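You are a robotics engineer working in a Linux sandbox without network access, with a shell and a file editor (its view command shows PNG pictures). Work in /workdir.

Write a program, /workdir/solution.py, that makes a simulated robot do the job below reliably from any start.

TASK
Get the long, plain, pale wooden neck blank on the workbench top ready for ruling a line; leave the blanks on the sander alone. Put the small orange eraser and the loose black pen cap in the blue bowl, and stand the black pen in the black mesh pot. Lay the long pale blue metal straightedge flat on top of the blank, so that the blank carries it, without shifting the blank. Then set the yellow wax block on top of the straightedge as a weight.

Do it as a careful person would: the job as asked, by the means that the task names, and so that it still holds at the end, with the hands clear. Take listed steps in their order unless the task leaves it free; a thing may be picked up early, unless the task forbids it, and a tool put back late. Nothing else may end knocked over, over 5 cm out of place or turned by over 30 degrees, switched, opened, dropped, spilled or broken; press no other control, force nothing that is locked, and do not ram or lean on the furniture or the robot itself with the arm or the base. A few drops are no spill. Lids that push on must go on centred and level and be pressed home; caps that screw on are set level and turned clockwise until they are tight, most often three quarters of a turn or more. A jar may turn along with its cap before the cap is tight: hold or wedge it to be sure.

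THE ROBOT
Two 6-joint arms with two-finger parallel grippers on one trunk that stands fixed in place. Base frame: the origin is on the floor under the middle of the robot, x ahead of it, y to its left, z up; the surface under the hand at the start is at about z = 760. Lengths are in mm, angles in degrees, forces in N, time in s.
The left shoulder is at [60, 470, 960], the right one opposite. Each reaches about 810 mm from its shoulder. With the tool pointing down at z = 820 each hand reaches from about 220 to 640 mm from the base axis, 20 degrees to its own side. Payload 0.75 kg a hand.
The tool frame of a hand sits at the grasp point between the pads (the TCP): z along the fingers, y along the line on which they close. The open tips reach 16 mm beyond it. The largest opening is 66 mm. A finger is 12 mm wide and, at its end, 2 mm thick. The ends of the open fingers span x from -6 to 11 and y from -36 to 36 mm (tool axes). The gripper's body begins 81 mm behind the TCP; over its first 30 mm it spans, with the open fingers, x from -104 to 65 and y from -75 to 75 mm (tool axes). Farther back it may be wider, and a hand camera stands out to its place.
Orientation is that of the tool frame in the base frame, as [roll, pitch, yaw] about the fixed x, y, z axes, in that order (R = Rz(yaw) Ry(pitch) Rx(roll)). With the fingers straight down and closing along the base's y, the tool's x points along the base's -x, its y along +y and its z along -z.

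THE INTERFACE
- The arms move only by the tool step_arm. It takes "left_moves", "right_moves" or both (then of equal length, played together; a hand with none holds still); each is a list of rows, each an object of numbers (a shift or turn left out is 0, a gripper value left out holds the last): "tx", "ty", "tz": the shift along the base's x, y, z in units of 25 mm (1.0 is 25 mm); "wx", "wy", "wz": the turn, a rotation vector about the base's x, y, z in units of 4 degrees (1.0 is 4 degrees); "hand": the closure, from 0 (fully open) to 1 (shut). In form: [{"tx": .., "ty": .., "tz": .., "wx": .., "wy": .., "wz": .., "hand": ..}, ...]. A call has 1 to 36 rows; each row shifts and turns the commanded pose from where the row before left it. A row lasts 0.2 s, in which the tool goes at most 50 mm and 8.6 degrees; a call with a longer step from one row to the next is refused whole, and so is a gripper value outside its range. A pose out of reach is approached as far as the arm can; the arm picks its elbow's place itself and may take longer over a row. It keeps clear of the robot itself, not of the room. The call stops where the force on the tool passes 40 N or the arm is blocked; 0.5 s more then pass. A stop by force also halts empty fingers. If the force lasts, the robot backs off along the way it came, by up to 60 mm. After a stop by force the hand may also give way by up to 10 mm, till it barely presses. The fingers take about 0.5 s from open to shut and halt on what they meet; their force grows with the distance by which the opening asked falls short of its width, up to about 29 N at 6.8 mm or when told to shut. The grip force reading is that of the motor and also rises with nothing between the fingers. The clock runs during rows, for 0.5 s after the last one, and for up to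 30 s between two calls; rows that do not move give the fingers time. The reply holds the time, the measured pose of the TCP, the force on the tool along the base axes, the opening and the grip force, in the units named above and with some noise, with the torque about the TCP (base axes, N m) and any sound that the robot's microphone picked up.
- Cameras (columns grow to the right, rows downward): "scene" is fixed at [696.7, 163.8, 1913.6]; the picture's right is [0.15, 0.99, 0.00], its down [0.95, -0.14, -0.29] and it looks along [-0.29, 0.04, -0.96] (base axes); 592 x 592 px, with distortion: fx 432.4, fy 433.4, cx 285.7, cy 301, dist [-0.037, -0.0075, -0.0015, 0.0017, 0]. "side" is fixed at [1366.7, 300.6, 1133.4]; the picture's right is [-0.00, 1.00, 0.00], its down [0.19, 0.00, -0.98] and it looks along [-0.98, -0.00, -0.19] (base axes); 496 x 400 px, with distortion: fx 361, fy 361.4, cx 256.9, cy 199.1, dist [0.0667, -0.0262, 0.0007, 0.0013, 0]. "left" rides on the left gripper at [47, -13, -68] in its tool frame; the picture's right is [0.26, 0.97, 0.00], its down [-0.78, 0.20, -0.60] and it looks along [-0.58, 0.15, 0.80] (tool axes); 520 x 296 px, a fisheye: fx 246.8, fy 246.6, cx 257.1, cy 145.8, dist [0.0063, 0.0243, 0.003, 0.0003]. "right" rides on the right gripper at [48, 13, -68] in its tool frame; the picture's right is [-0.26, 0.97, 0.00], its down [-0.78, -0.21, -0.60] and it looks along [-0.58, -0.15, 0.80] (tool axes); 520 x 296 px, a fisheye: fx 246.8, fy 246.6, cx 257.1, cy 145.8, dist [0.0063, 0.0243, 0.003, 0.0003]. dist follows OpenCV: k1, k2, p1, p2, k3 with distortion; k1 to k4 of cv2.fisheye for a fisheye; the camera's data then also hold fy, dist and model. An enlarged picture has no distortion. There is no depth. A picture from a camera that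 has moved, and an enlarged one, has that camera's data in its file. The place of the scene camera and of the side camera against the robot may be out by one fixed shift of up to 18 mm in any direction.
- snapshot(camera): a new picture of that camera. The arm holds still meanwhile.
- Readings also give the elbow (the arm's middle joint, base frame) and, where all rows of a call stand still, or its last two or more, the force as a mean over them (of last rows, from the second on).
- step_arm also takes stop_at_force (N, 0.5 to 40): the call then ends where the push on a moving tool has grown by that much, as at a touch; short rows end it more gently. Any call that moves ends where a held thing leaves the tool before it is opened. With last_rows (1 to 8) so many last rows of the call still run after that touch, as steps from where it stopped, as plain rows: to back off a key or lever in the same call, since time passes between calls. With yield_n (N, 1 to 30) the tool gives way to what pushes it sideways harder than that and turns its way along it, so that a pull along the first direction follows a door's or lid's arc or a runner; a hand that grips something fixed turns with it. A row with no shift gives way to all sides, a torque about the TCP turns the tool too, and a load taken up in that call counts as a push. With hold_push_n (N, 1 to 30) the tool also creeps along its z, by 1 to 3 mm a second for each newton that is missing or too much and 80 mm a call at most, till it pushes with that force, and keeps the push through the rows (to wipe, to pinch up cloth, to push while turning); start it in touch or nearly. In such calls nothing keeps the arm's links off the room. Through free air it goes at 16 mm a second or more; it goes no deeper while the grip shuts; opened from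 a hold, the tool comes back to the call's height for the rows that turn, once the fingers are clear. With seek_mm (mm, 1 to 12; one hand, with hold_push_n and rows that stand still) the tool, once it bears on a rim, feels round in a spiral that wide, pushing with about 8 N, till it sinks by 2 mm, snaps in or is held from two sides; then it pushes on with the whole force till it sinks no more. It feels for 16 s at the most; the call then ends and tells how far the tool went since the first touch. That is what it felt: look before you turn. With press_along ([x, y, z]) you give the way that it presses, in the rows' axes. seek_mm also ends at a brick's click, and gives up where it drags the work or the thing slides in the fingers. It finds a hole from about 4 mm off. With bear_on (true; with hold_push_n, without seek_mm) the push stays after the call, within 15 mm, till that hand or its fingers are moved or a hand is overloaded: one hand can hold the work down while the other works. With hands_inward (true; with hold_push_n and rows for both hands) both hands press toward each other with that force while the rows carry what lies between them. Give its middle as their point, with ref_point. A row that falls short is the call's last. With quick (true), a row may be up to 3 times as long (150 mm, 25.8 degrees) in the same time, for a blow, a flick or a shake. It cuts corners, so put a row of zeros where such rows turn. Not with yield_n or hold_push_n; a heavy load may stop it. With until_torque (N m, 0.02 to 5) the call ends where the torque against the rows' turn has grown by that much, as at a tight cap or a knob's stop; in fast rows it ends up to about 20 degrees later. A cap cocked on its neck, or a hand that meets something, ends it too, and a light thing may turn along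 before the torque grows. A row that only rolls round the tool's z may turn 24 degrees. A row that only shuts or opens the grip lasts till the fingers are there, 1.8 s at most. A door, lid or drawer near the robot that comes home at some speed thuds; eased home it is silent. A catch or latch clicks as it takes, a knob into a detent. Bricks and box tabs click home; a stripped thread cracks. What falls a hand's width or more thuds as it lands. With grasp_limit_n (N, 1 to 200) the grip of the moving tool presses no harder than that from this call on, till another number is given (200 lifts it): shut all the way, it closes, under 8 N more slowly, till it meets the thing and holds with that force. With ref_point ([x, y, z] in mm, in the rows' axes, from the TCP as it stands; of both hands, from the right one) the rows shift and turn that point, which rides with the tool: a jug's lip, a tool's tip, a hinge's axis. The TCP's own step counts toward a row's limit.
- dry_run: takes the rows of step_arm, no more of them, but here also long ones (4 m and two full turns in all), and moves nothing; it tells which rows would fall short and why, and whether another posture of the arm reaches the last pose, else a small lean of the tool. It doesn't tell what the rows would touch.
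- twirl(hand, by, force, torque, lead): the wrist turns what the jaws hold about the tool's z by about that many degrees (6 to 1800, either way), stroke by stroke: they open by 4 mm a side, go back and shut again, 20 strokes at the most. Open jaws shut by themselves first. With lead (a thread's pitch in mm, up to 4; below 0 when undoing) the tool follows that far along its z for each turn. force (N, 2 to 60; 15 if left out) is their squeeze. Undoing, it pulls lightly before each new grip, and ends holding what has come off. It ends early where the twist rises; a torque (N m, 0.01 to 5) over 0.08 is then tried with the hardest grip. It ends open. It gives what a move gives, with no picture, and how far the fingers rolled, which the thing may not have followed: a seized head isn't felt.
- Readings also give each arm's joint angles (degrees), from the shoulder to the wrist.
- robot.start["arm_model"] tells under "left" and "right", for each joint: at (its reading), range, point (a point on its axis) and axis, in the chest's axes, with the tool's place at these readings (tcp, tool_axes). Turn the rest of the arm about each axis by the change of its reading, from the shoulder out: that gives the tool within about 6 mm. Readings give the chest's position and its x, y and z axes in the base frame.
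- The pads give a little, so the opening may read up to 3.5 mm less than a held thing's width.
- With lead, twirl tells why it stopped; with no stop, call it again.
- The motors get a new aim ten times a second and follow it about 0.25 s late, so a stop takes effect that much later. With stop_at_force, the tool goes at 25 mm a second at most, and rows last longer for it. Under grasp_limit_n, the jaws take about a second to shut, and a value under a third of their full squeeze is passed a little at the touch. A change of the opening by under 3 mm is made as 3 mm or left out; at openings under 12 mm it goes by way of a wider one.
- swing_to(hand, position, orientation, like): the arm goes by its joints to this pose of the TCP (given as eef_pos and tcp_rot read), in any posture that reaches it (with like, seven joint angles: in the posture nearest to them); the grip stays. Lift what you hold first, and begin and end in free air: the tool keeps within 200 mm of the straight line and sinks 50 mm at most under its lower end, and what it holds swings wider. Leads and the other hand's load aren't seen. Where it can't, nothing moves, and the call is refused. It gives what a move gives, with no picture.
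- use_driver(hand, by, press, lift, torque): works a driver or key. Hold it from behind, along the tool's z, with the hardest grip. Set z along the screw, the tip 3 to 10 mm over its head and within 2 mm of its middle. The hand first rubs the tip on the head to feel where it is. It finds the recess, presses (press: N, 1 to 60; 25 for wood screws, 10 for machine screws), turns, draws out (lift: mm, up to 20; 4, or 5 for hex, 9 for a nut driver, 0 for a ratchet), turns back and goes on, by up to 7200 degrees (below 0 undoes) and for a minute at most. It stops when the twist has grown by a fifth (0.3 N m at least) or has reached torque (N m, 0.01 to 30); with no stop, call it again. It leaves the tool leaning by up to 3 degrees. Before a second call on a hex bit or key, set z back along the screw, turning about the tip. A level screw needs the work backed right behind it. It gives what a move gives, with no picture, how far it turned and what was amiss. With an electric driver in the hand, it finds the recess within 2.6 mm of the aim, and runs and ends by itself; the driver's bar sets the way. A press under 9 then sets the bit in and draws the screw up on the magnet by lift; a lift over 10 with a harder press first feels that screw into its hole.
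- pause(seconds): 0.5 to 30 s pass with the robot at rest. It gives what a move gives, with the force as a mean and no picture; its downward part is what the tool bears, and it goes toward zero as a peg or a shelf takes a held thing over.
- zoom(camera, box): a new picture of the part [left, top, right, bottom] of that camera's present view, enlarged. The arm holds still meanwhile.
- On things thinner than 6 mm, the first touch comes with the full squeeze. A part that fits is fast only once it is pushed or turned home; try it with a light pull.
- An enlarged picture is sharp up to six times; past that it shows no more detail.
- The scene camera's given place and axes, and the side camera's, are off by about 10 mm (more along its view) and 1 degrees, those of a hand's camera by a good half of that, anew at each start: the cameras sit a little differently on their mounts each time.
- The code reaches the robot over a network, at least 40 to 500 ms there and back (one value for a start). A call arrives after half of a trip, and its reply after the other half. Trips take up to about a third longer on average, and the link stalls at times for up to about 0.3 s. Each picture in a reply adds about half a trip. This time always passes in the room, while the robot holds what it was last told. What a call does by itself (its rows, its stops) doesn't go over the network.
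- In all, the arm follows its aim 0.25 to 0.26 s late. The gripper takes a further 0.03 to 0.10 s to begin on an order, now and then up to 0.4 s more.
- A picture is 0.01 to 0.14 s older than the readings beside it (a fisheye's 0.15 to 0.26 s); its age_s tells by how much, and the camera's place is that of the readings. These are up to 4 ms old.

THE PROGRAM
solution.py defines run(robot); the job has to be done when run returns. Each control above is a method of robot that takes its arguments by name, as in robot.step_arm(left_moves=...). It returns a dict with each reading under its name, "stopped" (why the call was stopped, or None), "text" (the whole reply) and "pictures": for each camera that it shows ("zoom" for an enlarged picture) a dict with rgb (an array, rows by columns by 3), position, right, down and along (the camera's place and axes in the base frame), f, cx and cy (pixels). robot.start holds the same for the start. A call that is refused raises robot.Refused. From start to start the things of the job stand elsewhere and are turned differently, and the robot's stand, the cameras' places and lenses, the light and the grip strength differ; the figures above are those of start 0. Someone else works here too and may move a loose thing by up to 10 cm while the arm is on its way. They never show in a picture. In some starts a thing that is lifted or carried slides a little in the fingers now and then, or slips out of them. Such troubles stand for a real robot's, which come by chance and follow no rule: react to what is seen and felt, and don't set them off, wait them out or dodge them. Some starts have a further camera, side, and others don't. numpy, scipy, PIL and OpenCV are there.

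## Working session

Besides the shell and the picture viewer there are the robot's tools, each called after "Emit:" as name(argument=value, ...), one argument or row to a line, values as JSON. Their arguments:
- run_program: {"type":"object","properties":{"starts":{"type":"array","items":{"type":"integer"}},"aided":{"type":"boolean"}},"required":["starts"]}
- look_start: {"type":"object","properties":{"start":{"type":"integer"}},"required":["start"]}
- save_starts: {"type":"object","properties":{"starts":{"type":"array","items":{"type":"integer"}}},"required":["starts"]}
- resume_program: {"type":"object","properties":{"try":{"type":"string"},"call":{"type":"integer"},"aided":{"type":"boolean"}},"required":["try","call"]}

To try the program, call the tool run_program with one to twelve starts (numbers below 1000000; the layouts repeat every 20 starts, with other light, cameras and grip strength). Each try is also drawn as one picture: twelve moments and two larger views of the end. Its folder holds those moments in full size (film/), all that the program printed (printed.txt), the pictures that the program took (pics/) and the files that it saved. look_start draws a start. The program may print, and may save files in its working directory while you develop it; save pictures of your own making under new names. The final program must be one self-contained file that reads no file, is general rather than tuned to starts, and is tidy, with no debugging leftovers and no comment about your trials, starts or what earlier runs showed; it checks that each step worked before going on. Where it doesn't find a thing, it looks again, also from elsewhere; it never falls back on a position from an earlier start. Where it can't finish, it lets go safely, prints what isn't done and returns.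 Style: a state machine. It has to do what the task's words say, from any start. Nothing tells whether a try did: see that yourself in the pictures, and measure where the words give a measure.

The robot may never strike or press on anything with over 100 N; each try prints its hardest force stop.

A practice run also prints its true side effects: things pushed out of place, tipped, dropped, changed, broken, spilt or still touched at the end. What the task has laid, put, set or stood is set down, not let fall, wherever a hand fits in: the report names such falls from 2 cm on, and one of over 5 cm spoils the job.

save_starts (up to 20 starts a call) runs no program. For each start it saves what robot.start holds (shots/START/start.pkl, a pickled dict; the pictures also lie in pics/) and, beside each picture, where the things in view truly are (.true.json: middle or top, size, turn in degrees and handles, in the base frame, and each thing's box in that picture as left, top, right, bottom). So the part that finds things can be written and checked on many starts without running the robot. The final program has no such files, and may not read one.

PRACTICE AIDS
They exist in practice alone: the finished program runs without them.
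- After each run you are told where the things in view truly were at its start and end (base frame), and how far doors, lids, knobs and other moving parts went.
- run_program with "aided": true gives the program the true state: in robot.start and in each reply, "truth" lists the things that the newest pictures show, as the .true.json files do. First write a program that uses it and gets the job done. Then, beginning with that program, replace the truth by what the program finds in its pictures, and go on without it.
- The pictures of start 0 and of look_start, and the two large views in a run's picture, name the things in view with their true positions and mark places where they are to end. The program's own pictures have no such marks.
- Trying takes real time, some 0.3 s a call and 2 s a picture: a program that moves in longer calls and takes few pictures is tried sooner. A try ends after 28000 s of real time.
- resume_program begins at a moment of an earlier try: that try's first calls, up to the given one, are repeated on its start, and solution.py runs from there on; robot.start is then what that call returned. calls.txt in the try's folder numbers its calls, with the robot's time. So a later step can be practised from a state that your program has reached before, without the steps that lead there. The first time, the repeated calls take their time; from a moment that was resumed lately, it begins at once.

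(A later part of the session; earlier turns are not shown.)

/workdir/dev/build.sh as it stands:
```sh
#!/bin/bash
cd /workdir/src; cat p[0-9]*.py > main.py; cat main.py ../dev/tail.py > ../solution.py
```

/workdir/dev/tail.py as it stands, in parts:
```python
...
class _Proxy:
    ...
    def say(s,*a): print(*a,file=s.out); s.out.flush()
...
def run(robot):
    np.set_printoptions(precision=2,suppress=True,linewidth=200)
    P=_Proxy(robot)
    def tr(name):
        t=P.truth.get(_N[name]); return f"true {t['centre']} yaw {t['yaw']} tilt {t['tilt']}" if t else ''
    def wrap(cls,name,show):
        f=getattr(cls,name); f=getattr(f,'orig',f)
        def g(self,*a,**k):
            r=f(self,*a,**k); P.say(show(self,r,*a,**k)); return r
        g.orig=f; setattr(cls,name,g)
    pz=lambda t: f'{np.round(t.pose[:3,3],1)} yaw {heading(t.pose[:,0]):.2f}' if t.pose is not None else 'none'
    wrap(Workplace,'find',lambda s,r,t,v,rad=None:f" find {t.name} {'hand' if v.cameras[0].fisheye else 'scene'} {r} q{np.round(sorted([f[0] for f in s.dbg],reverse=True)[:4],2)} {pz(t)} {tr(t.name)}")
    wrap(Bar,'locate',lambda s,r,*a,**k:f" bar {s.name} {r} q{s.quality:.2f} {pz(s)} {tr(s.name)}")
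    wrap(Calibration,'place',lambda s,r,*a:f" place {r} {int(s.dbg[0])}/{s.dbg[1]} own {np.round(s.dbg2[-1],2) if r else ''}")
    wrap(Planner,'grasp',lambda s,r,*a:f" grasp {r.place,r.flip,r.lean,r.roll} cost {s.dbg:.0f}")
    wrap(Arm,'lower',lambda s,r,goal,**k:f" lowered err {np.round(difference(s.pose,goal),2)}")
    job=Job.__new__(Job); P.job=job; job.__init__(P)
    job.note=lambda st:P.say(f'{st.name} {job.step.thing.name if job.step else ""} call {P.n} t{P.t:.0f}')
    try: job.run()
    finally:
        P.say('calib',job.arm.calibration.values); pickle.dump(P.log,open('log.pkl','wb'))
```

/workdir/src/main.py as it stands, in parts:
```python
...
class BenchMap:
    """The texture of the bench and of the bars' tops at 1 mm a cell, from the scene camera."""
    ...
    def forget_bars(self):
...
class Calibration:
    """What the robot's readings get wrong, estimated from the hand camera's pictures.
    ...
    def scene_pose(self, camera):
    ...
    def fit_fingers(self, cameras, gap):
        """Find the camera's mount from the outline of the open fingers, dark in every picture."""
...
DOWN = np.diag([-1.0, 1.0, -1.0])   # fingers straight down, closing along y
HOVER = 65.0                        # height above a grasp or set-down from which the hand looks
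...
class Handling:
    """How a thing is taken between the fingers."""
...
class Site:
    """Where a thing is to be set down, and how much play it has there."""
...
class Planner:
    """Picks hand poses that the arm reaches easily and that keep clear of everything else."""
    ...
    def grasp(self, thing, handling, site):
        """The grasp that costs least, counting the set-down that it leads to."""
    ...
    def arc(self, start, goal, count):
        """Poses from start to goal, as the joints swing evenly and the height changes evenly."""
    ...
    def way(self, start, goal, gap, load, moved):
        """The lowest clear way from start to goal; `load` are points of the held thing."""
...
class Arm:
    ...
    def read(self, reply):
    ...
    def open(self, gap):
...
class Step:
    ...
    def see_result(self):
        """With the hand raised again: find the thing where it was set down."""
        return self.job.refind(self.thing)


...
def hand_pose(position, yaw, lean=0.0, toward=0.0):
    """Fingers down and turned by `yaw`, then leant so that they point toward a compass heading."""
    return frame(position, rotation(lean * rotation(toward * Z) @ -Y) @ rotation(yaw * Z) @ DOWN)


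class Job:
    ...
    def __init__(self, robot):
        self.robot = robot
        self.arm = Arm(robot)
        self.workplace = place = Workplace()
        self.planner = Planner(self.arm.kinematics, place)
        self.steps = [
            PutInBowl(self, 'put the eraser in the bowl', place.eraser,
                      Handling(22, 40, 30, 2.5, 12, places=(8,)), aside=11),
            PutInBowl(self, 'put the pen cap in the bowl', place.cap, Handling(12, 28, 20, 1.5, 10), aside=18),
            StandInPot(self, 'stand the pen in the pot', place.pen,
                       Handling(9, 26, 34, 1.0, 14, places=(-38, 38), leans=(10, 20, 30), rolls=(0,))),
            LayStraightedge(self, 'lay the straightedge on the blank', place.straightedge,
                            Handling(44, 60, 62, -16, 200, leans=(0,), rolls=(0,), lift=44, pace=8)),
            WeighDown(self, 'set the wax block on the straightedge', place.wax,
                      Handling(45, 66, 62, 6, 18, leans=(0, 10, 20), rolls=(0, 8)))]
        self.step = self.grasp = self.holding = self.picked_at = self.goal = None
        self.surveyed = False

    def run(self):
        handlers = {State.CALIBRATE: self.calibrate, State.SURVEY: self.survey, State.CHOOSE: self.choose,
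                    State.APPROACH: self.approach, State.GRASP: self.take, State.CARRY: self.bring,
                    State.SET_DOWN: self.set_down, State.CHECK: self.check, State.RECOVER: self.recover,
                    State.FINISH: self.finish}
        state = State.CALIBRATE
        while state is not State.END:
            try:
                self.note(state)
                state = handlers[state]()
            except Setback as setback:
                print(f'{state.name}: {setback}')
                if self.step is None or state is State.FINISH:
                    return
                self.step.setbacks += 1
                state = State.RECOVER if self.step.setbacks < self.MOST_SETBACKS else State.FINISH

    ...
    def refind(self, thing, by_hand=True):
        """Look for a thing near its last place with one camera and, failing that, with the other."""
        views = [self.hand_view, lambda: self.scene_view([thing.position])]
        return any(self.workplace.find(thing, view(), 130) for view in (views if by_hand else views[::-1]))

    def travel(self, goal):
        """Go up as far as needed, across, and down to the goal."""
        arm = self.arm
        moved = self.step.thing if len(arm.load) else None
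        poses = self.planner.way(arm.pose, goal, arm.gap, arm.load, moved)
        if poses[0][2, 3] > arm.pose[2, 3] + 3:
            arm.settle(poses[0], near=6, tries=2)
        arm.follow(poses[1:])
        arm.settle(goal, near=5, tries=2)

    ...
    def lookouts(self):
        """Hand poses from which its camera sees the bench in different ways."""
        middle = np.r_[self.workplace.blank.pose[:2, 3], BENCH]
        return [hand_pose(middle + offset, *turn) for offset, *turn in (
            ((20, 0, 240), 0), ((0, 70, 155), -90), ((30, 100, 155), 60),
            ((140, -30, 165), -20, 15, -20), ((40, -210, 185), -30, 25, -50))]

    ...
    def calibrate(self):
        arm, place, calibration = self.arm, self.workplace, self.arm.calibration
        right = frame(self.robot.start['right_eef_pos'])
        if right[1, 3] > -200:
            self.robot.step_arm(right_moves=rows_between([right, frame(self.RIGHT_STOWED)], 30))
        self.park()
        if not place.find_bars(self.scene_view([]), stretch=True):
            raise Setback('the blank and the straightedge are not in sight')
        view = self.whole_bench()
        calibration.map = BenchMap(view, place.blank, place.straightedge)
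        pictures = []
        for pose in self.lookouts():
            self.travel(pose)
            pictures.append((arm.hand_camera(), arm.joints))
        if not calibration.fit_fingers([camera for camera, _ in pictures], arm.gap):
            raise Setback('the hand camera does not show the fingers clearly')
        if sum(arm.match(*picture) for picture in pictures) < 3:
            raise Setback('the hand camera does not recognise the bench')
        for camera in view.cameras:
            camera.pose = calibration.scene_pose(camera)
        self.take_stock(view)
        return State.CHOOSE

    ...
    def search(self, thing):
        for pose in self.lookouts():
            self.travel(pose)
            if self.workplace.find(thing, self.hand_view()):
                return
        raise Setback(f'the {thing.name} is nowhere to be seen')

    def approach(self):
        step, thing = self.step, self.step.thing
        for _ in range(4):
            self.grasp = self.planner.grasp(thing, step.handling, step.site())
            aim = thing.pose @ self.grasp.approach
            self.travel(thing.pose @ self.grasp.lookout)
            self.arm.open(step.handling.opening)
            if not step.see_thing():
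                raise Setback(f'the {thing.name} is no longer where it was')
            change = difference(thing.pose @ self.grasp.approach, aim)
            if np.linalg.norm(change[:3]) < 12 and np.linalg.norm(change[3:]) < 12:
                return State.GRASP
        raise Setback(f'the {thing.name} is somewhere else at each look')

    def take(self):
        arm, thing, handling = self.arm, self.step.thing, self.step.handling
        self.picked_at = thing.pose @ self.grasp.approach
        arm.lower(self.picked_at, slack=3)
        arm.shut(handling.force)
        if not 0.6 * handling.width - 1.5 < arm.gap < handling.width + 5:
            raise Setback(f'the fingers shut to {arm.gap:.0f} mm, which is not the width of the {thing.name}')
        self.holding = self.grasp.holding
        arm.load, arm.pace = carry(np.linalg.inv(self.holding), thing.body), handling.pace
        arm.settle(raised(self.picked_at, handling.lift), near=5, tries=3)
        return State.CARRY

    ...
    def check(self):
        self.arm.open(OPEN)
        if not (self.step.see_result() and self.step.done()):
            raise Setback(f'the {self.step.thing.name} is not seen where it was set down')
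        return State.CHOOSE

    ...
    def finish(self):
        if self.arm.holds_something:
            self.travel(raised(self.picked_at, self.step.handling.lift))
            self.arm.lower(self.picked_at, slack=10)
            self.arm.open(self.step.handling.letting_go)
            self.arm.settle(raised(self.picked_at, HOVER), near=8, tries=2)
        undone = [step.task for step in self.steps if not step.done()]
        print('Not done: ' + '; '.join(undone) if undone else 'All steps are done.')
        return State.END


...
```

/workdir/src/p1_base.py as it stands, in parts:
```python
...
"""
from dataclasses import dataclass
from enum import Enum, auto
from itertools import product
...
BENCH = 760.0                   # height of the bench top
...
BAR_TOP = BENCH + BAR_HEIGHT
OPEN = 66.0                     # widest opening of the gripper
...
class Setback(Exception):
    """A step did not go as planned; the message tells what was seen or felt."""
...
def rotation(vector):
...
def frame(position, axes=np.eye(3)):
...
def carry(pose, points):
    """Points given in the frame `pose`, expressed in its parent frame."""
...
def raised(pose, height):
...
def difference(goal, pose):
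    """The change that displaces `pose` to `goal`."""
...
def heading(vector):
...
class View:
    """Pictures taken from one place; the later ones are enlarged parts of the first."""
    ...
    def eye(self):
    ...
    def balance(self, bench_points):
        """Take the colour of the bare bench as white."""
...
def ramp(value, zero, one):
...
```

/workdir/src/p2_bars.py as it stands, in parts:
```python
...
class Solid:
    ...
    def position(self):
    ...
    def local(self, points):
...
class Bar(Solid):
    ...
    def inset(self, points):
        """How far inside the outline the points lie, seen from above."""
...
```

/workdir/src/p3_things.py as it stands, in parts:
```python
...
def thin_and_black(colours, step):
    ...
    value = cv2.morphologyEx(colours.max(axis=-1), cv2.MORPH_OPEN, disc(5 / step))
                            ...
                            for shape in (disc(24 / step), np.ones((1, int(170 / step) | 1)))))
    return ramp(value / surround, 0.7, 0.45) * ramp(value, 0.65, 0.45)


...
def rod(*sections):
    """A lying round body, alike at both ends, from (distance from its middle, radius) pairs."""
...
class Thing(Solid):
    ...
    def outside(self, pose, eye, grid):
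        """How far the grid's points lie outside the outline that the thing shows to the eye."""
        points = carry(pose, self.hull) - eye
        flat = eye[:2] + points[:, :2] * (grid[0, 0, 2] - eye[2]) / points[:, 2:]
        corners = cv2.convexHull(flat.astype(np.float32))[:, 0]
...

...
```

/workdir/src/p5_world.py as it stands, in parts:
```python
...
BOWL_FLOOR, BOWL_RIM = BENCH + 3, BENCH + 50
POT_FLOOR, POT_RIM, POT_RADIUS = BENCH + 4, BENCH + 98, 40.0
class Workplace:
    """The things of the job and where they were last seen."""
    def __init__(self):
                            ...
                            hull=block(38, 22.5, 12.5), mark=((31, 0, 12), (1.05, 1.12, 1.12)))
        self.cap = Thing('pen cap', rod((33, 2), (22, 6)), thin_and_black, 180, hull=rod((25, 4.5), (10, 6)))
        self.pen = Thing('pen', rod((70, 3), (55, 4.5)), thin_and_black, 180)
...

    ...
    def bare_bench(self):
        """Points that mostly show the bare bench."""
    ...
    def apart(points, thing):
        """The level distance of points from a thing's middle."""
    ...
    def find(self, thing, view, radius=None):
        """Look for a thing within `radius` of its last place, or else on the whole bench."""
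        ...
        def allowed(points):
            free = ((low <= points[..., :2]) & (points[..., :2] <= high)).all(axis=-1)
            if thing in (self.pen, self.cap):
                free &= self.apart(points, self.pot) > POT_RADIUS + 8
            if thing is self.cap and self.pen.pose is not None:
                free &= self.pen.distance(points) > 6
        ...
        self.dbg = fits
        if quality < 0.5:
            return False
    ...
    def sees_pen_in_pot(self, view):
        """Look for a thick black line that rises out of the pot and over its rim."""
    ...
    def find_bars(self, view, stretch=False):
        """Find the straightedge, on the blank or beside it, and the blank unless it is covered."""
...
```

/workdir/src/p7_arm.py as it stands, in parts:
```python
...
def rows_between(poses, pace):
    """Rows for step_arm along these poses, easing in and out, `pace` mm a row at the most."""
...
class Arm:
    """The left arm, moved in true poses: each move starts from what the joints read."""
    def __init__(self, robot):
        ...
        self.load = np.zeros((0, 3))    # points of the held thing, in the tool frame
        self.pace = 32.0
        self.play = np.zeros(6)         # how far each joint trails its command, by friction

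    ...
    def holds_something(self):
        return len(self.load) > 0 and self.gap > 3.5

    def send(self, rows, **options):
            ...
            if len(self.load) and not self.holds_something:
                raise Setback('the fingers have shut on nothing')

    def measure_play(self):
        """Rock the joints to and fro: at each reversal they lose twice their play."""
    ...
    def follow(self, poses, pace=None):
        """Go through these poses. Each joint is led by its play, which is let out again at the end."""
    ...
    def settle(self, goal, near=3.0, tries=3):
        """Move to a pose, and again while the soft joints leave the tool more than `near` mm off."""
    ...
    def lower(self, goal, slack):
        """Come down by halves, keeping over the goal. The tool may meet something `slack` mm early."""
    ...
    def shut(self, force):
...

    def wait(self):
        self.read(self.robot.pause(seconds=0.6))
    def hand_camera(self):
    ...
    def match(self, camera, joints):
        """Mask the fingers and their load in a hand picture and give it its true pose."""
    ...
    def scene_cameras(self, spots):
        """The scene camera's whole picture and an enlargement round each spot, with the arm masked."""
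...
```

View /workdir/view/a.png

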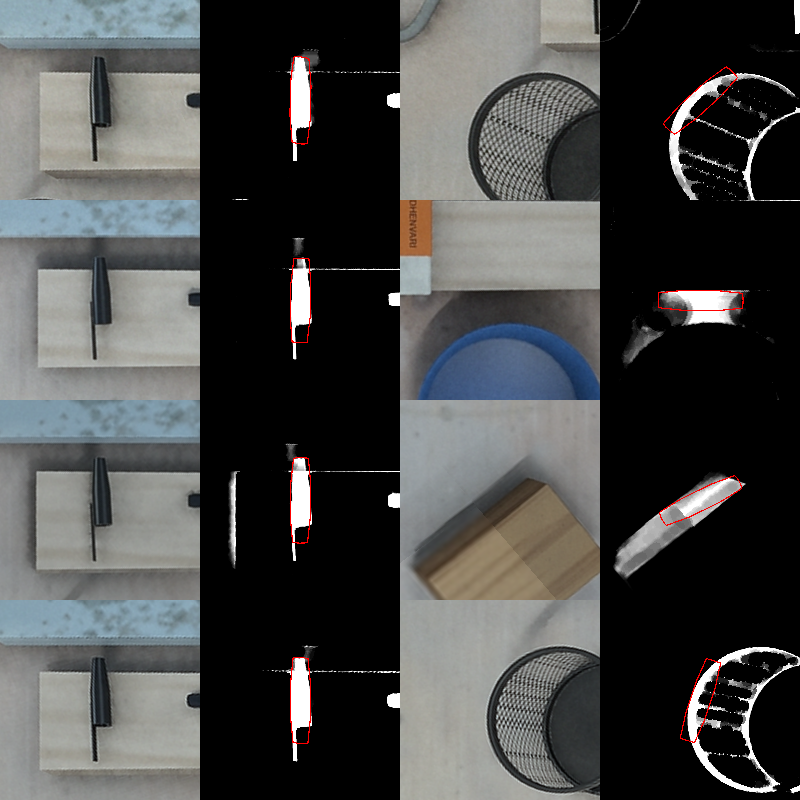

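```bash
cd /workdir && cat > dev/ed.py <<'E'
def sub(p,a,b):
    p='/workdir/src/'+p; s=open(p).read(); assert s.count(a)==1,(p,a,s.count(a)); open(p,'w').write(s.replace(a,b))
def between(p,a,b,new):
    p='/workdir/src/'+p; s=open(p).read(); assert s.count(a)==1,(p,a,s.count(a)); i=s.index(a); j=s.index(b,i) if b else len(s); open(p,'w').write(s[:i]+new+s[j:])
E
cd dev && python3 - <<'E'
from ed import *
sub('p5_world.py',"rod((33, 2), (22, 6)), thin_and_black, 180, hull=rod((25, 4.5), (10, 6)))","rod((35, 2), (21, 6)), thin_and_black, 180, hull=rod((21, 5), (8, 6)))")
sub('p5_world.py',"""            if thing in (self.pen, self.cap):
                free &= self.apart(points, self.pot) > POT_RADIUS + 8
""","""            if thing in (self.pen, self.cap) and self.pot.pose is not None:
                free &= self.pot.outside(self.pot.pose, view.eye, points) > 4
""")
sub('p3_things.py',"(grid[0, 0, 2] - eye[2])","(grid.flat[2] - eye[2])")
sub('p3_things.py',"ramp(value, 0.65, 0.45)","ramp(value, 0.55, 0.38)")
E
./build.sh; python3 tt.py 003_start0 003_start1 003_start3 004_start13 004_start2 004_start5 004_start6 2>&1 | grep -o "^00[^ ]*\|pen [^|]*" | tr '\n' '|' | sed 's/|00/\n00/g'
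```

```text
003_start0|pen 0.83/0.21 (-0.3,-4.3) 91 |pen ca 0.72/0.00 (-8.4,-0.4) 1 3.1|pen 0.80/0.23 (-0.5,-4.6) 91 v1.0|pen ca 0.64/0.00 (-8.5,1.2) -177 v1.0|pen 0.70/0.00 (-1.3,-4.6) 91 v1.0 |pen ca 0.74/0.00 (-7.9,-0.3) 1 v1.0|pen 0.74/0.34 (-1.5,-6.1) 90 v0.9|pen 0.81/0.20 (-0.5,1.4) 91 v0.7|pen 0.78/0.21 (-0.3,-3.6) 91 v1.0 |pen ca 0.66/0.00 (-9.9,1.7) -2 v1.0
003_start1|pen 0.84/0.16 (-0.3,-4.3) 91 |pen ca 0.74/0.00 (-8.4,-0.1) 1 3.1|pen 0.74/0.12 (-0.8,-3.1) 91 v1.0|pen ca 0.61/0.00 (-8.4,3.0) 0 v1.0|pen 0.66/0.30 (-1.8,-5.1) 90 v1.0 |pen ca 0.74/0.00 (-8.4,-0.3) 1 v1.0|pen 0.70/0.40 (-3.0,-8.6) 90 v0.6|pen 0.78/0.67 (-1.0,19.9) 91 v0.6|pen 0.77/0.31 (-0.8,1.4) 91 v1.0 |pen ca 0.62/0.00 (-9.4,0.7) 4 v1.0
003_start3|pen 0.83/0.27 (-0.5,-3.8) 91 |pen ca 0.69/0.50 (-8.1,-0.4) 1 3.1|pen 0.79/0.00 (-0.5,-5.6) 91 v0.9|pen ca 0.61/0.34 (-8.6,2.0) -1 v1.0|pen 0.68/0.17 (-2.5,-3.6) 90 v1.0 |pen ca 0.75/0.00 (-10.1,-0.5) 1 v0.9|pen 0.78/0.17 (-0.5,1.4) 91 v0.7|pen 0.75/0.15 (-0.5,-4.1) 91 v1.0 |pen ca 0.63/0.00 (-10.4,1.9) 176 v1.0
004_start13|pen 0.84/0.16 (-0.3,-4.3) 91 |pen ca 0.73/0.47 (-8.6,-0.6) 1 3.1|pen 0.53/0.00 (-2.1,1.4) 93 v1.0
004_start2|pen 0.81/0.15 (-0.5,-4.3) 91 |pen ca 0.73/0.00 (-8.6,-0.1) 1 3.0
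004_start5|pen 0.84/0.20 (-0.3,-3.8) 91 |pen ca 0.74/0.00 (-8.9,-0.6) 1 2.9
004_start6|pen 0.84/0.16 (-0.3,-3.8) 91 |pen ca 0.70/0.00 (-8.6,-0.1) 1 2.8|
```

```bash
cd /workdir/dev && cat > ../src/p8_job.py <<'E'
# ---------------------------------------------------------------------------------- the steps of the job

ALL_WAYS = tuple(range(0, 360, 30))


class Step:
    """One thing, how it is handled and what it is to go in or on."""

    def __init__(self, job, task, thing, target, handling):
        self.job, self.place = job, job.workplace
        self.task, self.thing, self.target, self.handling = task, thing, target, handling

    def see_thing(self):
        """With the hand near the thing: find it afresh."""
        return self.job.refind(self.thing)

    def see_target(self):
        """With the thing held above its site: find the target afresh."""
        return self.job.refind(self.target)

    def see_result(self):
        """With the hand raised again: find the thing where it was set down."""
        self.job.look_at(self.thing.position)
        return self.job.refind(self.thing)


class PutInBowl(Step):
    def site(self):
        aside = self.handling.letting_go / 2 if self.thing is self.place.eraser else 19
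        return Site(np.r_[self.target.position[:2], BOWL_FLOOR], ALL_WAYS, (5, 5, 10, 6, 6, 4), aside - 3)

    def see_result(self):
        self.job.look_at(self.thing.position)
        return self.job.refind(self.target) and self.job.refind(self.thing)

    def done(self):
        return self.thing.pose is not None and self.place.apart(self.thing.position, self.target) < 48


class StandInPot(Step):
    def site(self):
        return Site(np.r_[self.target.position[:2], POT_FLOOR], ALL_WAYS, (4, 4, 10, 6, 6, 0),
                    upright=True, hover=POT_RIM - POT_FLOOR + 20)

    def see_target(self):
        return self.job.refind(self.target, by_hand=False)

    def see_result(self):
        """The pen shows in the pot or, black against black, it lies nowhere round the standing pot."""
        self.thing.pose, self.place.pen_in_pot = None, True
        first = self.job.arm.pose
        for aside in (0, 50, -50):
            self.job.travel(first @ frame([0, aside, -abs(aside)]), near=15)
            if self.place.sees_pen_in_pot(self.job.hand_view()):
                return True
        before = self.target.position
        self.job.survey()
        self.place.pen_in_pot &= self.place.apart(before, self.target) < 20
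        return self.place.pen_in_pot

    def done(self):
        return self.place.pen_in_pot


class LayStraightedge(Step):
    def site(self):
        along = np.clip(self.target.local(self.thing.position)[0], -90, 90)
        return Site(carry(self.target.pose, along * X), (heading(self.target.pose[:, 0]),), (0,) * 6, hover=22)

    def see_thing(self):
        self.job.hand_view()
        return self.place.find_bars(self.job.scene_view([]))

    def see_target(self):
        self.job.hand_view()
        self.job.scene_view([])
        return True

    see_result = see_thing

    def done(self):
        if self.thing.pose is None or self.thing.position[2] < BAR_TOP + 10:
            return False
        ends = carry(self.target.pose, np.outer((-0.5, 0.5), self.target.length * X))
        return np.abs(self.thing.local(ends)[:, 1]).max() < 11


class WeighDown(Step):
    def site(self):
        along = self.target.local(self.place.blank.position)[0] / 2
        yaw = heading(self.target.pose[:, 0])
        return Site(carry(self.target.pose, along * X), (yaw, yaw + 180), (15, 0, 0, 0, 0, 0), hover=35)

    def see_target(self):
        self.job.hand_view()
        return self.place.find_bars(self.job.scene_view([]))

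    def done(self):
        return self.thing.pose is not None and self.target.inset(self.thing.position) > 11


# ---------------------------------------------------------------------------------- the state machine

class State(Enum):
    CALIBRATE = auto()
    SURVEY = auto()
    CHOOSE = auto()
    SEARCH = auto()
    APPROACH = auto()
    GRASP = auto()
    CARRY = auto()
    SET_DOWN = auto()
    CHECK = auto()
    RECOVER = auto()
    FINISH = auto()
    END = auto()


def hand_pose(position, yaw, lean=0.0, toward=0.0):
    """Fingers down and turned by `yaw`, then leant so that they point toward a compass heading."""
    return frame(position, rotation(lean * rotation(toward * Z) @ -Y) @ rotation(yaw * Z) @ DOWN)


class Job:
    PARKED = [hand_pose((100, 200, 1150), -70), hand_pose((170, 700, 1150), 60)]    # out of the camera's way
    RIGHT_STOWED = np.array([130, -80, 1140])
    MOST_SETBACKS = 8           # for each step

    def __init__(self, robot):
        self.robot = robot
        self.arm = Arm(robot)
        self.workplace = place = Workplace()
        self.planner = Planner(self.arm.kinematics, place)
        self.steps = [
            PutInBowl(self, 'put the eraser in the bowl', place.eraser, place.bowl,
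                      Handling(22, 40, 30, 2.5, 12, places=(8,))),
            PutInBowl(self, 'put the pen cap in the bowl', place.cap, place.bowl,
                      Handling(12, 28, 20, 1.5, 10)),
            StandInPot(self, 'stand the pen in the pot', place.pen, place.pot,
                       Handling(9, 26, 34, 1.0, 14, places=(-38, 38), leans=(10, 20, 30), rolls=(0,))),
            LayStraightedge(self, 'lay the straightedge on the blank', place.straightedge, place.blank,
                            Handling(44, 60, 64, -16, 200, leans=(0,), rolls=(0,), lift=44, pace=8)),
            WeighDown(self, 'set the wax block on the straightedge', place.wax, place.straightedge,
                      Handling(45, 66, 66, 6, 18, leans=(0, 10, 20), rolls=(0, 8)))]
        self.step = self.grasp = self.holding = self.picked_at = self.goal = None
        self.setbacks = Counter()
        self.calibrated = self.surveyed = False

    def run(self):
        handlers = {State.CALIBRATE: self.calibrate, State.SURVEY: self.survey, State.CHOOSE: self.choose,
                    State.SEARCH: self.search, State.APPROACH: self.approach, State.GRASP: self.take,
                    State.CARRY: self.bring, State.SET_DOWN: self.set_down, State.CHECK: self.check,
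                    State.RECOVER: self.recover, State.FINISH: self.finish}
        state = State.CALIBRATE
        while state is not State.END:
            try:
                self.note(state)
                state = handlers[state]()
            except Setback as setback:
                print(f'{state.name}: {setback}')
                self.setbacks[self.step] += 1
                if state is State.FINISH:
                    state = State.END
                else:
                    state = State.RECOVER if self.setbacks[self.step] < self.MOST_SETBACKS else State.FINISH
        undone = [step.task for step in self.steps if not step.done()]
        print('Not done: ' + '; '.join(undone) if undone else 'All steps are done.')

    def note(self, state):
        pass

    # -- looking and travelling

    def hand_view(self):
        camera = self.arm.hand_camera()
        self.arm.match(camera, self.arm.joints)
        return View([camera]).balance(self.workplace.bare_bench())

    def scene_view(self, spots):
        return View(self.arm.scene_cameras(spots)).balance(self.workplace.bare_bench())

    def whole_bench(self):
        return self.scene_view([self.workplace.blank.position + [110, y, 0] for y in (380, 30, -300)])

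    def refind(self, thing, by_hand=True):
        """Look for a thing near its last place with one camera and, failing that, with the other."""
        views = [self.hand_view, lambda: self.scene_view([thing.position])]
        return any(self.workplace.find(thing, view(), 130) for view in (views if by_hand else views[::-1]))

    def travel(self, goal, near=4.0):
        """Go up as far as needed, across, and down to the goal."""
        arm = self.arm
        if np.linalg.norm(difference(goal, arm.pose) * np.repeat([1, 3], 3)) < near:
            return
        moved = self.step.thing if len(arm.load) else None
        poses = self.planner.way(arm.pose, goal, arm.gap, arm.load, moved)
        if poses[0][2, 3] > arm.pose[2, 3] + 3:
            arm.settle(poses[0], near=6, tries=2)
        arm.follow(poses[1:])
        arm.settle(goal, near, tries=2)

    def look_at(self, point):
        """Shift the hand, as it is turned, till its camera has this point well in view."""
        axes = self.arm.pose[:3, :3]
        self.travel(frame(point + 10 * Z, axes) @ frame([10, 0, -HOVER - 30]), near=12)

    def park(self):
        pose = self.PARKED[0 if self.calibrated else self.setbacks[None] % 2]
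        if self.workplace.blank.pose is None:
            self.arm.follow(self.planner.arc(self.arm.pose, pose, 20)[1:])
        else:
            self.travel(pose, near=40)

    def lookouts(self):
        """Hand poses from which its camera sees the bench in different ways."""
        middle = np.r_[self.workplace.blank.position[:2], BENCH + 12 * (self.setbacks[self.step] % 3)]
        return [hand_pose(middle + offset, *turn) for offset, *turn in (
            ((20, 0, 240), 0), ((0, 70, 155), -90), ((30, 100, 155), 60),
            ((140, -30, 165), -20, 15, -20), ((40, -210, 185), -30, 25, -50))]

    def take_stock(self, view):
        place = self.workplace
        settled = [step.thing for step in self.steps if step.done()]
        if not place.find_bars(view):
            raise Setback('the blank and the straightedge are not in sight')
        for thing in place.things:
            if not place.find(thing, view) and thing not in settled:
                thing.pose = None
        place.pen_in_pot &= place.pen.pose is None

    # -- the states

    def calibrate(self):
        arm, place = self.arm, self.workplace
        right = frame(self.robot.pause(seconds=0.5)['right_eef_pos'])
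        if right[1, 3] > -200:
            self.robot.step_arm(right_moves=rows_between([right, frame(self.RIGHT_STOWED)], 30))
        self.park()
        arm.calibration = calibration = Calibration(arm.kinematics, arm.calibration.nominal_mount)
        place.blank.pose = None
        if not place.find_bars(self.scene_view([]), stretch=True):
            raise Setback('the blank and the straightedge are not in sight')
        view = self.whole_bench()
        calibration.map = BenchMap(view, place.blank, place.straightedge)
        pictures = []
        for pose in self.lookouts():
            self.travel(pose, near=25)
            if not pictures:
                arm.measure_play()
            pictures.append((arm.hand_camera(), arm.joints))
        if not calibration.fit_fingers([camera for camera, _ in pictures], arm.gap):
            raise Setback('the hand camera does not show the fingers clearly')
        if sum(arm.match(*picture) for picture in pictures) < 3:
            raise Setback('the hand camera does not recognise the bench')
        for camera in view.cameras:
            camera.pose = calibration.scene_pose(camera)
        self.take_stock(view)
        self.calibrated = True
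        return State.CHOOSE

    def survey(self):
        self.park()
        self.take_stock(self.whole_bench())
        self.surveyed = True
        return State.CHOOSE

    def choose(self):
        self.step = next((step for step in self.steps if not step.done()), None)
        if self.step is None:
            return State.FINISH if self.surveyed else State.SURVEY
        self.surveyed = False
        return State.SEARCH if self.step.thing.pose is None or self.step.target.pose is None else State.APPROACH

    def search(self):
        thing = self.step.target if self.step.target.pose is None else self.step.thing
        for pose in self.lookouts():
            self.travel(pose, near=25)
            if self.workplace.find(thing, self.hand_view()):
                return State.CHOOSE
        raise Setback(f'the {thing.name} is nowhere to be seen')

    def approach(self):
        step, thing = self.step, self.step.thing
        self.grasp = self.planner.grasp(thing, step.handling, step.site())
        before = thing.pose
        self.travel(thing.pose @ self.grasp.lookout, near=7)
        self.arm.open(step.handling.opening)
        if not step.see_thing():
            raise Setback(f'the {thing.name} is no longer where it was')
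        change = difference(thing.pose, before)
        if np.linalg.norm(change[:3]) < 15 and np.linalg.norm(change[3:]) < 12 and not step.done():
            return State.GRASP
        self.setbacks[step] += 0.5
        return State.CHOOSE if self.setbacks[step] < self.MOST_SETBACKS else State.FINISH

    def take(self):
        arm, thing, handling = self.arm, self.step.thing, self.step.handling
        self.picked_at = thing.pose @ self.grasp.approach
        arm.lower(self.picked_at, slack=3.5)
        arm.shut(handling.force)
        if not 0.6 * handling.width - 1.5 < arm.gap < handling.width + 5:
            raise Setback(f'the fingers shut to {arm.gap:.0f} mm, which is not the width of the {thing.name}')
        if thing is self.workplace.straightedge:
            arm.calibration.map.forget_bars()
        self.holding = self.grasp.holding
        arm.hold(carry(np.linalg.inv(self.holding), thing.body), handling.pace)
        arm.settle(raised(self.picked_at, handling.lift), near=5, tries=3)
        return State.CARRY

    def bring(self):
        step = self.step
        for _ in range(4):
            site = step.site()
            _, self.goal = self.planner.set_down(step.thing, self.grasp, self.holding, site)
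            self.travel(raised(self.goal, site.hover))
            if not step.see_target():
                raise Setback(f'the {step.target.name} is no longer where it was')
            shift = step.site().middle - site.middle
            if np.linalg.norm(shift) < 12:
                self.goal = frame(shift) @ self.goal
                return State.SET_DOWN
        raise Setback(f'the {step.target.name} is somewhere else at each look')

    def set_down(self):
        self.let_go(raised(self.goal, -1.5))
        self.step.thing.pose = self.goal @ np.linalg.inv(self.holding)
        return State.CHECK

    def let_go(self, goal):
        self.arm.lower(goal, slack=12)
        self.arm.open(self.step.handling.letting_go)
        self.arm.settle(raised(self.arm.pose, HOVER), near=10, tries=2)

    def check(self):
        self.arm.open(OPEN)
        if not (self.step.see_result() and self.step.done()):
            raise Setback(f'the {self.step.thing.name} is not seen where it was set down')
        return State.CHOOSE

    def recover(self):
        arm = self.arm
        arm.wait()
        if not self.calibrated:
            return State.CALIBRATE
        if arm.holds_something:
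            self.travel(raised(self.picked_at, self.step.handling.lift))
            view = self.whole_bench()
            for thing in (self.workplace.bowl, self.workplace.pot):
                self.workplace.find(thing, view)
            return State.CARRY
        arm.open(max(arm.gap, self.step.handling.opening if self.step else 0))
        arm.settle(raised(arm.pose, np.clip(BENCH + 220 - arm.pose[2, 3], 0, HOVER)), near=10, tries=2)
        return State.SURVEY

    def finish(self):
        self.arm.wait()
        if self.arm.holds_something:
            self.travel(raised(self.picked_at, self.step.handling.lift))
            self.let_go(self.picked_at)
        self.arm.open(OPEN)
        self.park()
        return State.END


def run(robot):
    Job(robot).run()
E
python3 - <<'E'
from ed import *
sub('p1_base.py',"from dataclasses import dataclass\n","from collections import Counter\nfrom dataclasses import dataclass\n")
sub('p7_arm.py',"return len(self.load) > 0 and self.gap > 3.5","return len(self.load) > 0 and self.gap > 0.4 * self.held_gap")
sub('p7_arm.py',"        self.pace = 32.0\n        self.play","        self.held_gap, self.pace = 0.0, 32.0\n        self.play")
sub('p7_arm.py',"    def wait(self):","""    def hold(self, load, pace):
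        self.load, self.held_gap, self.pace = load, self.gap, pace

    def wait(self):""")
sub('p7_arm.py',"'the fingers have shut on nothing'","'the held thing has left the fingers'")
sub('p5_world.py',"if quality < 0.5:","if quality < (0.58 if radius is None else 0.48):")
s=open('tail.py').read()
s=s.replace("    job=Job.__new__","""    wrap(Arm,'measure_play',lambda s,r:f" play {s.play}")
    wrap(Workplace,'sees_pen_in_pot',lambda s,r,v:f" pen in pot {s.dbg:.2f} {tr('pen')}")
    job=Job.__new__""")
s=s.replace("    P=_Proxy(robot)\n","    P=_Proxy(robot)\n    import builtins; globals()['print']=lambda *a,**k:(builtins.print(*a,**k),None if k else P.say('!!',*a))\n")
open('tail.py','w').write(s)
E
./build.sh; python3 -c "import lib"
```

```text
(no output)
```

Emit:
run_program(
  starts=[1,2,7,9],
  aided=true,
)

```text
start 1: the program ran to its end; ended at 477 s after 231 calls; force stops 0; side effects: none; picture: runs/010_start1/film.png
truly, at the start (base frame, mm): eraser middle [398.0, 211.0, 788.0], turned 0.0 degrees; parts bowl middle [571.0, 189.0, 785.0], turned 169.0 degrees; pen cap middle [394.0, -42.0, 787.0], turned -87.0 degrees; ballpoint pen middle [388.0, 80.0, 786.0], turned 1.0 degrees; pen pot middle [505.0, -45.0, 809.0], turned 106.0 degrees; straightedge middle [328.0, 400.0, 771.0], turned -90.0 degrees; long neck blank middle [400.0, 330.0, 771.0], turned -90.0 degrees; wax block middle [495.0, 369.0, 771.0], turned -127.0 degrees; idler roller middle [267.0, -273.0, 995.0], slid to 0.0 (shut 0.0, open 6.0); belt tension lever middle [497.0, -213.0, 997.0], turned to 0.0 degrees (shut 0.0, open 60.0); sander cord middle [333.0, -149.0, 754.0]; shaped neck middle [491.0, -289.0, 1085.0], turned -4.0 degrees; motor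 pulley middle [496.0, -209.0, 853.0], turned to -0.0 degrees (shut 0.0, open 360.0); rough neck blank middle [491.0, -292.0, 1045.0], turned -4.0 degrees; sander plug middle [300.0, -130.0, 685.0], turned -90.0 degrees; sander switch middle [350.0, -291.0, 796.0], turned to -0.0 degrees (shut 0.0, open 50.0)
truly, at the end (base frame, mm): eraser middle [581.0, 196.0, 770.0], turned -36.0 degrees; parts bowl middle [574.0, 185.0, 785.0], turned 171.0 degrees; pen cap middle [574.0, 168.0, 769.0], turned -112.0 degrees; ballpoint pen middle [518.0, -47.0, 834.0], turned 132.0 degrees; pen pot middle [505.0, -45.0, 809.0], turned 106.0 degrees; straightedge middle [402.0, 400.0, 793.0], turned -90.0 degrees; long neck blank middle [400.0, 330.0, 771.0], turned -90.0 degrees; wax block middle [406.0, 364.0, 815.0], turned 90.0 degrees; idler roller middle [267.0, -273.0, 995.0], slid to 0.0 (shut 0.0, open 6.0); shaped neck middle [491.0, -289.0, 1085.0], turned -4.0 degrees; belt tension lever middle [497.0, -213.0, 997.0], turned to 0.0 degrees (shut 0.0, open 60.0); rough neck blank middle [491.0, -292.0, 1045.0], turned -4.0 degrees; sander cord middle [333.0, -149.0, 754.0]
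truly, parts that move: idler roller slides from 0 (shut) to 6 (open) mm: 0 at the start, 0 to 0 on the way, 0 at the end; belt tension lever turns from 0 (shut) to 60 (open) degrees: 0 at the start, 0 to 0 on the way, 0 at the end; motor pulley turns from 0 (shut) to 360 (open) degrees: -0 at the start, -0 to -0 on the way, -0 at the end; sander switch turns from 0 (shut) to 50 (open) degrees: -0 at the start, -0 to -0 on the way, -0 at the end; bar clamp pad slides from -20 (shut) to 19 (open) mm: 0 at the start, 0 to 0 on the way, 0 at the end; bar clamp screw turns from -1800 (shut) to 1710 (open) degrees: 0 at the start, 0 to 0 on the way, 0 at the end; bar clamp jaw slides from -29 (shut) to 133 (open) mm: 0 at the start, 0 to 0 on the way, 0 at the end; sanding disc turns from 0 (shut) to 360 (open) degrees: -0 at the start, -0 to -0 on the way, -0 at the end
APPROACH: the pen is no longer where it was
APPROACH: the pen is no longer where it was
All steps are done.

start 2: the program ran to its end; ended at 642 s after 316 calls; force stops 0; side effects: none; picture: runs/010_start2/film.png
truly, at the start (base frame, mm): eraser middle [348.0, 261.0, 788.0], turned 0.0 degrees; parts bowl middle [518.0, 227.0, 785.0], turned 69.0 degrees; pen cap middle [344.0, 8.0, 787.0], turned -87.0 degrees; ballpoint pen middle [338.0, 130.0, 786.0], turned 1.0 degrees; pen pot middle [523.0, 66.0, 809.0], turned 162.0 degrees; straightedge middle [278.0, 450.0, 771.0], turned -90.0 degrees; long neck blank middle [350.0, 380.0, 771.0], turned -90.0 degrees; wax block middle [471.0, 359.0, 771.0], turned -46.0 degrees; disc table middle [582.0, -380.0, 976.0], turned to 0.0 degrees (shut 0.0, open 45.0); rough neck blank middle [441.0, -242.0, 1045.0], turned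 -4.0 degrees; shaped neck middle [441.0, -239.0, 1085.0], turned -4.0 degrees; sanding disc middle [590.0, -257.0, 995.0], turned to -0.0 degrees (shut 0.0, open 360.0); idler roller middle [217.0, -223.0, 995.0], slid to 0.0 (shut 0.0, open 6.0); belt tension lever middle [447.0, -163.0, 997.0], turned to 0.0 degrees (shut 0.0, open 60.0); table lock knob middle [666.0, -354.0, 905.0], turned to -0.0 degrees (shut 0.0, open 90.0); sander switch middle [300.0, -241.0, 796.0], turned to -0.0 degrees (shut 0.0, open 50.0)
truly, at the end (base frame, mm): eraser middle [512.0, 217.0, 770.0], turned -24.0 degrees; parts bowl middle [518.0, 228.0, 785.0], turned 69.0 degrees; pen cap middle [534.0, 238.0, 769.0], turned -121.0 degrees; ballpoint pen middle [339.0, 134.0, 787.0], turned 0.0 degrees; pen pot middle [523.0, 66.0, 809.0], turned 162.0 degrees; straightedge middle [278.0, 450.0, 771.0], turned -90.0 degrees; long neck blank middle [350.0, 380.0, 771.0], turned -90.0 degrees; wax block middle [471.0, 359.0, 771.0], turned -46.0 degrees; disc table middle [582.0, -380.0, 976.0], turned to 0.0 degrees (shut 0.0, open 45.0); rough neck blank middle [441.0, -242.0, 1045.0], turned -4.0 degrees; shaped neck middle [441.0, -239.0, 1085.0], turned -4.0 degrees; sanding disc middle [590.0, -257.0, 995.0], turned to -0.0 degrees (shut 0.0, open 360.0); idler roller middle [217.0, -223.0, 995.0], slid to 0.0 (shut 0.0, open 6.0); belt tension lever middle [447.0, -163.0, 997.0], turned to 0.0 degrees (shut 0.0, open 60.0); table lock knob middle [666.0, -354.0, 905.0], turned to -0.0 degrees (shut 0.0, open 90.0); sander switch middle [300.0, -241.0, 796.0], turned to -0.0 degrees (shut 0.0, open 50.0)
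truly, parts that move: disc table turns from 0 (shut) to 45 (open) degrees: 0 at the start, 0 to 0 on the way, 0 at the end; sanding disc turns from 0 (shut) to 360 (open) degrees: -0 at the start, -0 to -0 on the way, -0 at the end; idler roller slides from 0 (shut) to 6 (open) mm: 0 at the start, 0 to 0 on the way, 0 at the end; belt tension lever turns from 0 (shut) to 60 (open) degrees: 0 at the start, 0 to 0 on the way, 0 at the end; table lock knob turns from 0 (shut) to 90 (open) degrees: -0 at the start, -0 to -0 on the way, -0 at the end; sander switch turns from 0 (shut) to 50 (open) degrees: -0 at the start, -0 to -0 on the way, -0 at the end; motor pulley turns from 0 (shut) to 360 (open) degrees: -0 at the start, -0 to -0 on the way, -0 at the end; bar clamp screw turns from -1800 (shut) to 1710 (open) degrees: 0 at the start, 0 to 0 on the way, 0 at the end
CARRY: the pot is somewhere else at each look
CARRY: the pot is somewhere else at each look
CARRY: the pot is somewhere else at each look
CARRY: the pot is somewhere else at each look
CARRY: the pot is somewhere else at each look
CARRY: the pot is somewhere else at each look
CARRY: the pot is somewhere else at each look
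CARRY: the pot is somewhere else at each look
Not done: stand the pen in the pot; lay the straightedge on the blank; set the wax block on the straightedge

start 7: the program ran to its end; ended at 508 s after 218 calls; force stops 0; side effects: none; picture: runs/010_start7/film.png
truly, at the start (base frame, mm): eraser middle [398.0, 211.0, 788.0], turned 0.0 degrees; parts bowl middle [559.0, 107.0, 785.0], turned 86.0 degrees; pen cap middle [394.0, -42.0, 787.0], turned -87.0 degrees; ballpoint pen middle [388.0, 80.0, 786.0], turned 1.0 degrees; pen pot middle [495.0, -47.0, 809.0], turned 114.0 degrees; straightedge middle [328.0, 400.0, 771.0], turned -90.0 degrees; long neck blank middle [400.0, 330.0, 771.0], turned -90.0 degrees; wax block middle [607.0, 259.0, 771.0], turned 110.0 degrees; idler roller middle [266.0, -273.0, 995.0], slid to 0.0 (shut 0.0, open 6.0); belt tension lever middle [497.0, -213.0, 997.0], turned to 0.0 degrees (shut 0.0, open 60.0); sander cord middle [333.0, -149.0, 754.0]; shaped neck middle [491.0, -289.0, 1085.0], turned -4.0 degrees; motor pulley middle [496.0, -209.0, 853.0], turned to -0.0 degrees (shut 0.0, open 360.0); rough neck blank middle [491.0, -292.0, 1045.0], turned -4.0 degrees; sander plug middle [300.0, -130.0, 685.0], turned -90.0 degrees; sander switch middle [350.0, -291.0, 796.0], turned to -0.0 degrees (shut 0.0, open 50.0)
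truly, at the end (base frame, mm): eraser middle [583.0, 110.0, 770.0], turned 136.0 degrees; parts bowl middle [569.0, 101.0, 785.0], turned 89.0 degrees; pen cap middle [567.0, 88.0, 769.0], turned -142.0 degrees; ballpoint pen middle [485.0, -31.0, 830.0], turned 173.0 degrees; pen pot middle [495.0, -47.0, 809.0], turned 114.0 degrees; straightedge middle [404.0, 400.0, 793.0], turned -90.0 degrees; long neck blank middle [400.0, 330.0, 771.0], turned -90.0 degrees; wax block middle [408.0, 364.0, 815.0], turned -90.0 degrees; idler roller middle [266.0, -273.0, 995.0], slid to 0.0 (shut 0.0, open 6.0); shaped neck middle [491.0, -289.0, 1085.0], turned -4.0 degrees; belt tension lever middle [497.0, -213.0, 997.0], turned to 0.0 degrees (shut 0.0, open 60.0); rough neck blank middle [491.0, -292.0, 1045.0], turned -4.0 degrees; sander cord middle [333.0, -149.0, 754.0]
truly, parts that move: idler roller slides from 0 (shut) to 6 (open) mm: 0 at the start, 0 to 0 on the way, 0 at the end; belt tension lever turns from 0 (shut) to 60 (open) degrees: 0 at the start, 0 to 0 on the way, 0 at the end; motor pulley turns from 0 (shut) to 360 (open) degrees: -0 at the start, -0 to -0 on the way, -0 at the end; sander switch turns from 0 (shut) to 50 (open) degrees: -0 at the start, -0 to -0 on the way, -0 at the end; bar clamp screw turns from -1800 (shut) to 1710 (open) degrees: 0 at the start, 0 to 0 on the way, 0 at the end; bar clamp pad slides from -20 (shut) to 19 (open) mm: 0 at the start, 0 to 0 on the way, 0 at the end; bar clamp jaw slides from -29 (shut) to 133 (open) mm: 0 at the start, 0 to 0 on the way, 0 at the end; sanding disc turns from 0 (shut) to 360 (open) degrees: -0 at the start, -0 to -0 on the way, -0 at the end
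All steps are done.

start 9: the program ran to its end; ended at 475 s after 231 calls; force stops 0; side effects: none; picture: runs/010_start9/film.png
truly, at the start (base frame, mm): eraser middle [398.0, 211.0, 788.0], turned 0.0 degrees; parts bowl middle [576.0, 92.0, 785.0], turned -51.0 degrees; pen cap middle [394.0, -42.0, 787.0], turned -87.0 degrees; ballpoint pen middle [388.0, 80.0, 786.0], turned 1.0 degrees; pen pot middle [531.0, -56.0, 809.0], turned -153.0 degrees; straightedge middle [328.0, 400.0, 771.0], turned -90.0 degrees; long neck blank middle [400.0, 330.0, 771.0], turned -90.0 degrees; wax block middle [556.0, 287.0, 771.0], turned -20.0 degrees; shaped neck middle [491.0, -289.0, 1085.0], turned -4.0 degrees; rough neck blank middle [491.0, -292.0, 1045.0], turned -4.0 degrees; idler roller middle [267.0, -273.0, 995.0], slid to 0.0 (shut 0.0, open 6.0); disc table middle [632.0, -430.0, 976.0], turned to 0.0 degrees (shut 0.0, open 45.0); belt tension lever middle [497.0, -213.0, 997.0], turned to 0.0 degrees (shut 0.0, open 60.0); sanding disc middle [640.0, -307.0, 995.0], turned to -0.0 degrees (shut 0.0, open 360.0); sander switch middle [350.0, -291.0, 796.0], turned to -0.0 degrees (shut 0.0, open 50.0); motor pulley middle [496.0, -209.0, 853.0], turned to -0.0 degrees (shut 0.0, open 360.0)
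truly, at the end (base frame, mm): eraser middle [579.0, 99.0, 770.0], turned 140.0 degrees; parts bowl middle [572.0, 90.0, 785.0], turned -49.0 degrees; pen cap middle [571.0, 74.0, 769.0], turned -120.0 degrees; ballpoint pen middle [520.0, -78.0, 833.0], turned 169.0 degrees; pen pot middle [531.0, -56.0, 809.0], turned -153.0 degrees; straightedge middle [400.0, 401.0, 793.0], turned -89.0 degrees; long neck blank middle [400.0, 330.0, 771.0], turned -90.0 degrees; wax block middle [404.0, 369.0, 815.0], turned -89.0 degrees; shaped neck middle [491.0, -289.0, 1085.0], turned -4.0 degrees; rough neck blank middle [491.0, -292.0, 1045.0], turned -4.0 degrees; idler roller middle [267.0, -273.0, 995.0], slid to 0.0 (shut 0.0, open 6.0); disc table middle [632.0, -430.0, 976.0], turned to 0.0 degrees (shut 0.0, open 45.0); belt tension lever middle [497.0, -213.0, 997.0], turned to 0.0 degrees (shut 0.0, open 60.0); sanding disc middle [640.0, -307.0, 995.0], turned to -0.0 degrees (shut 0.0, open 360.0); sander switch middle [350.0, -291.0, 796.0], turned to -0.0 degrees (shut 0.0, open 50.0); motor pulley middle [496.0, -209.0, 853.0], turned to -0.0 degrees (shut 0.0, open 360.0)
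truly, parts that move: idler roller slides from 0 (shut) to 6 (open) mm: 0 at the start, 0 to 0 on the way, 0 at the end; disc table turns from 0 (shut) to 45 (open) degrees: 0 at the start, 0 to 0 on the way, 0 at the end; belt tension lever turns from 0 (shut) to 60 (open) degrees: 0 at the start, 0 to 0 on the way, 0 at the end; sanding disc turns from 0 (shut) to 360 (open) degrees: -0 at the start, -0 to -0 on the way, -0 at the end; sander switch turns from 0 (shut) to 50 (open) degrees: -0 at the start, -0 to -0 on the way, -0 at the end; motor pulley turns from 0 (shut) to 360 (open) degrees: -0 at the start, -0 to -0 on the way, -0 at the end; bar clamp screw turns from -1800 (shut) to 1710 (open) degrees: 0 at the start, 0 to 0 on the way, 0 at the end
CHECK: the pen cap is not seen where it was set down
APPROACH: the pen is no longer where it was
APPROACH: the pen is no longer where it was
All steps are done.
```

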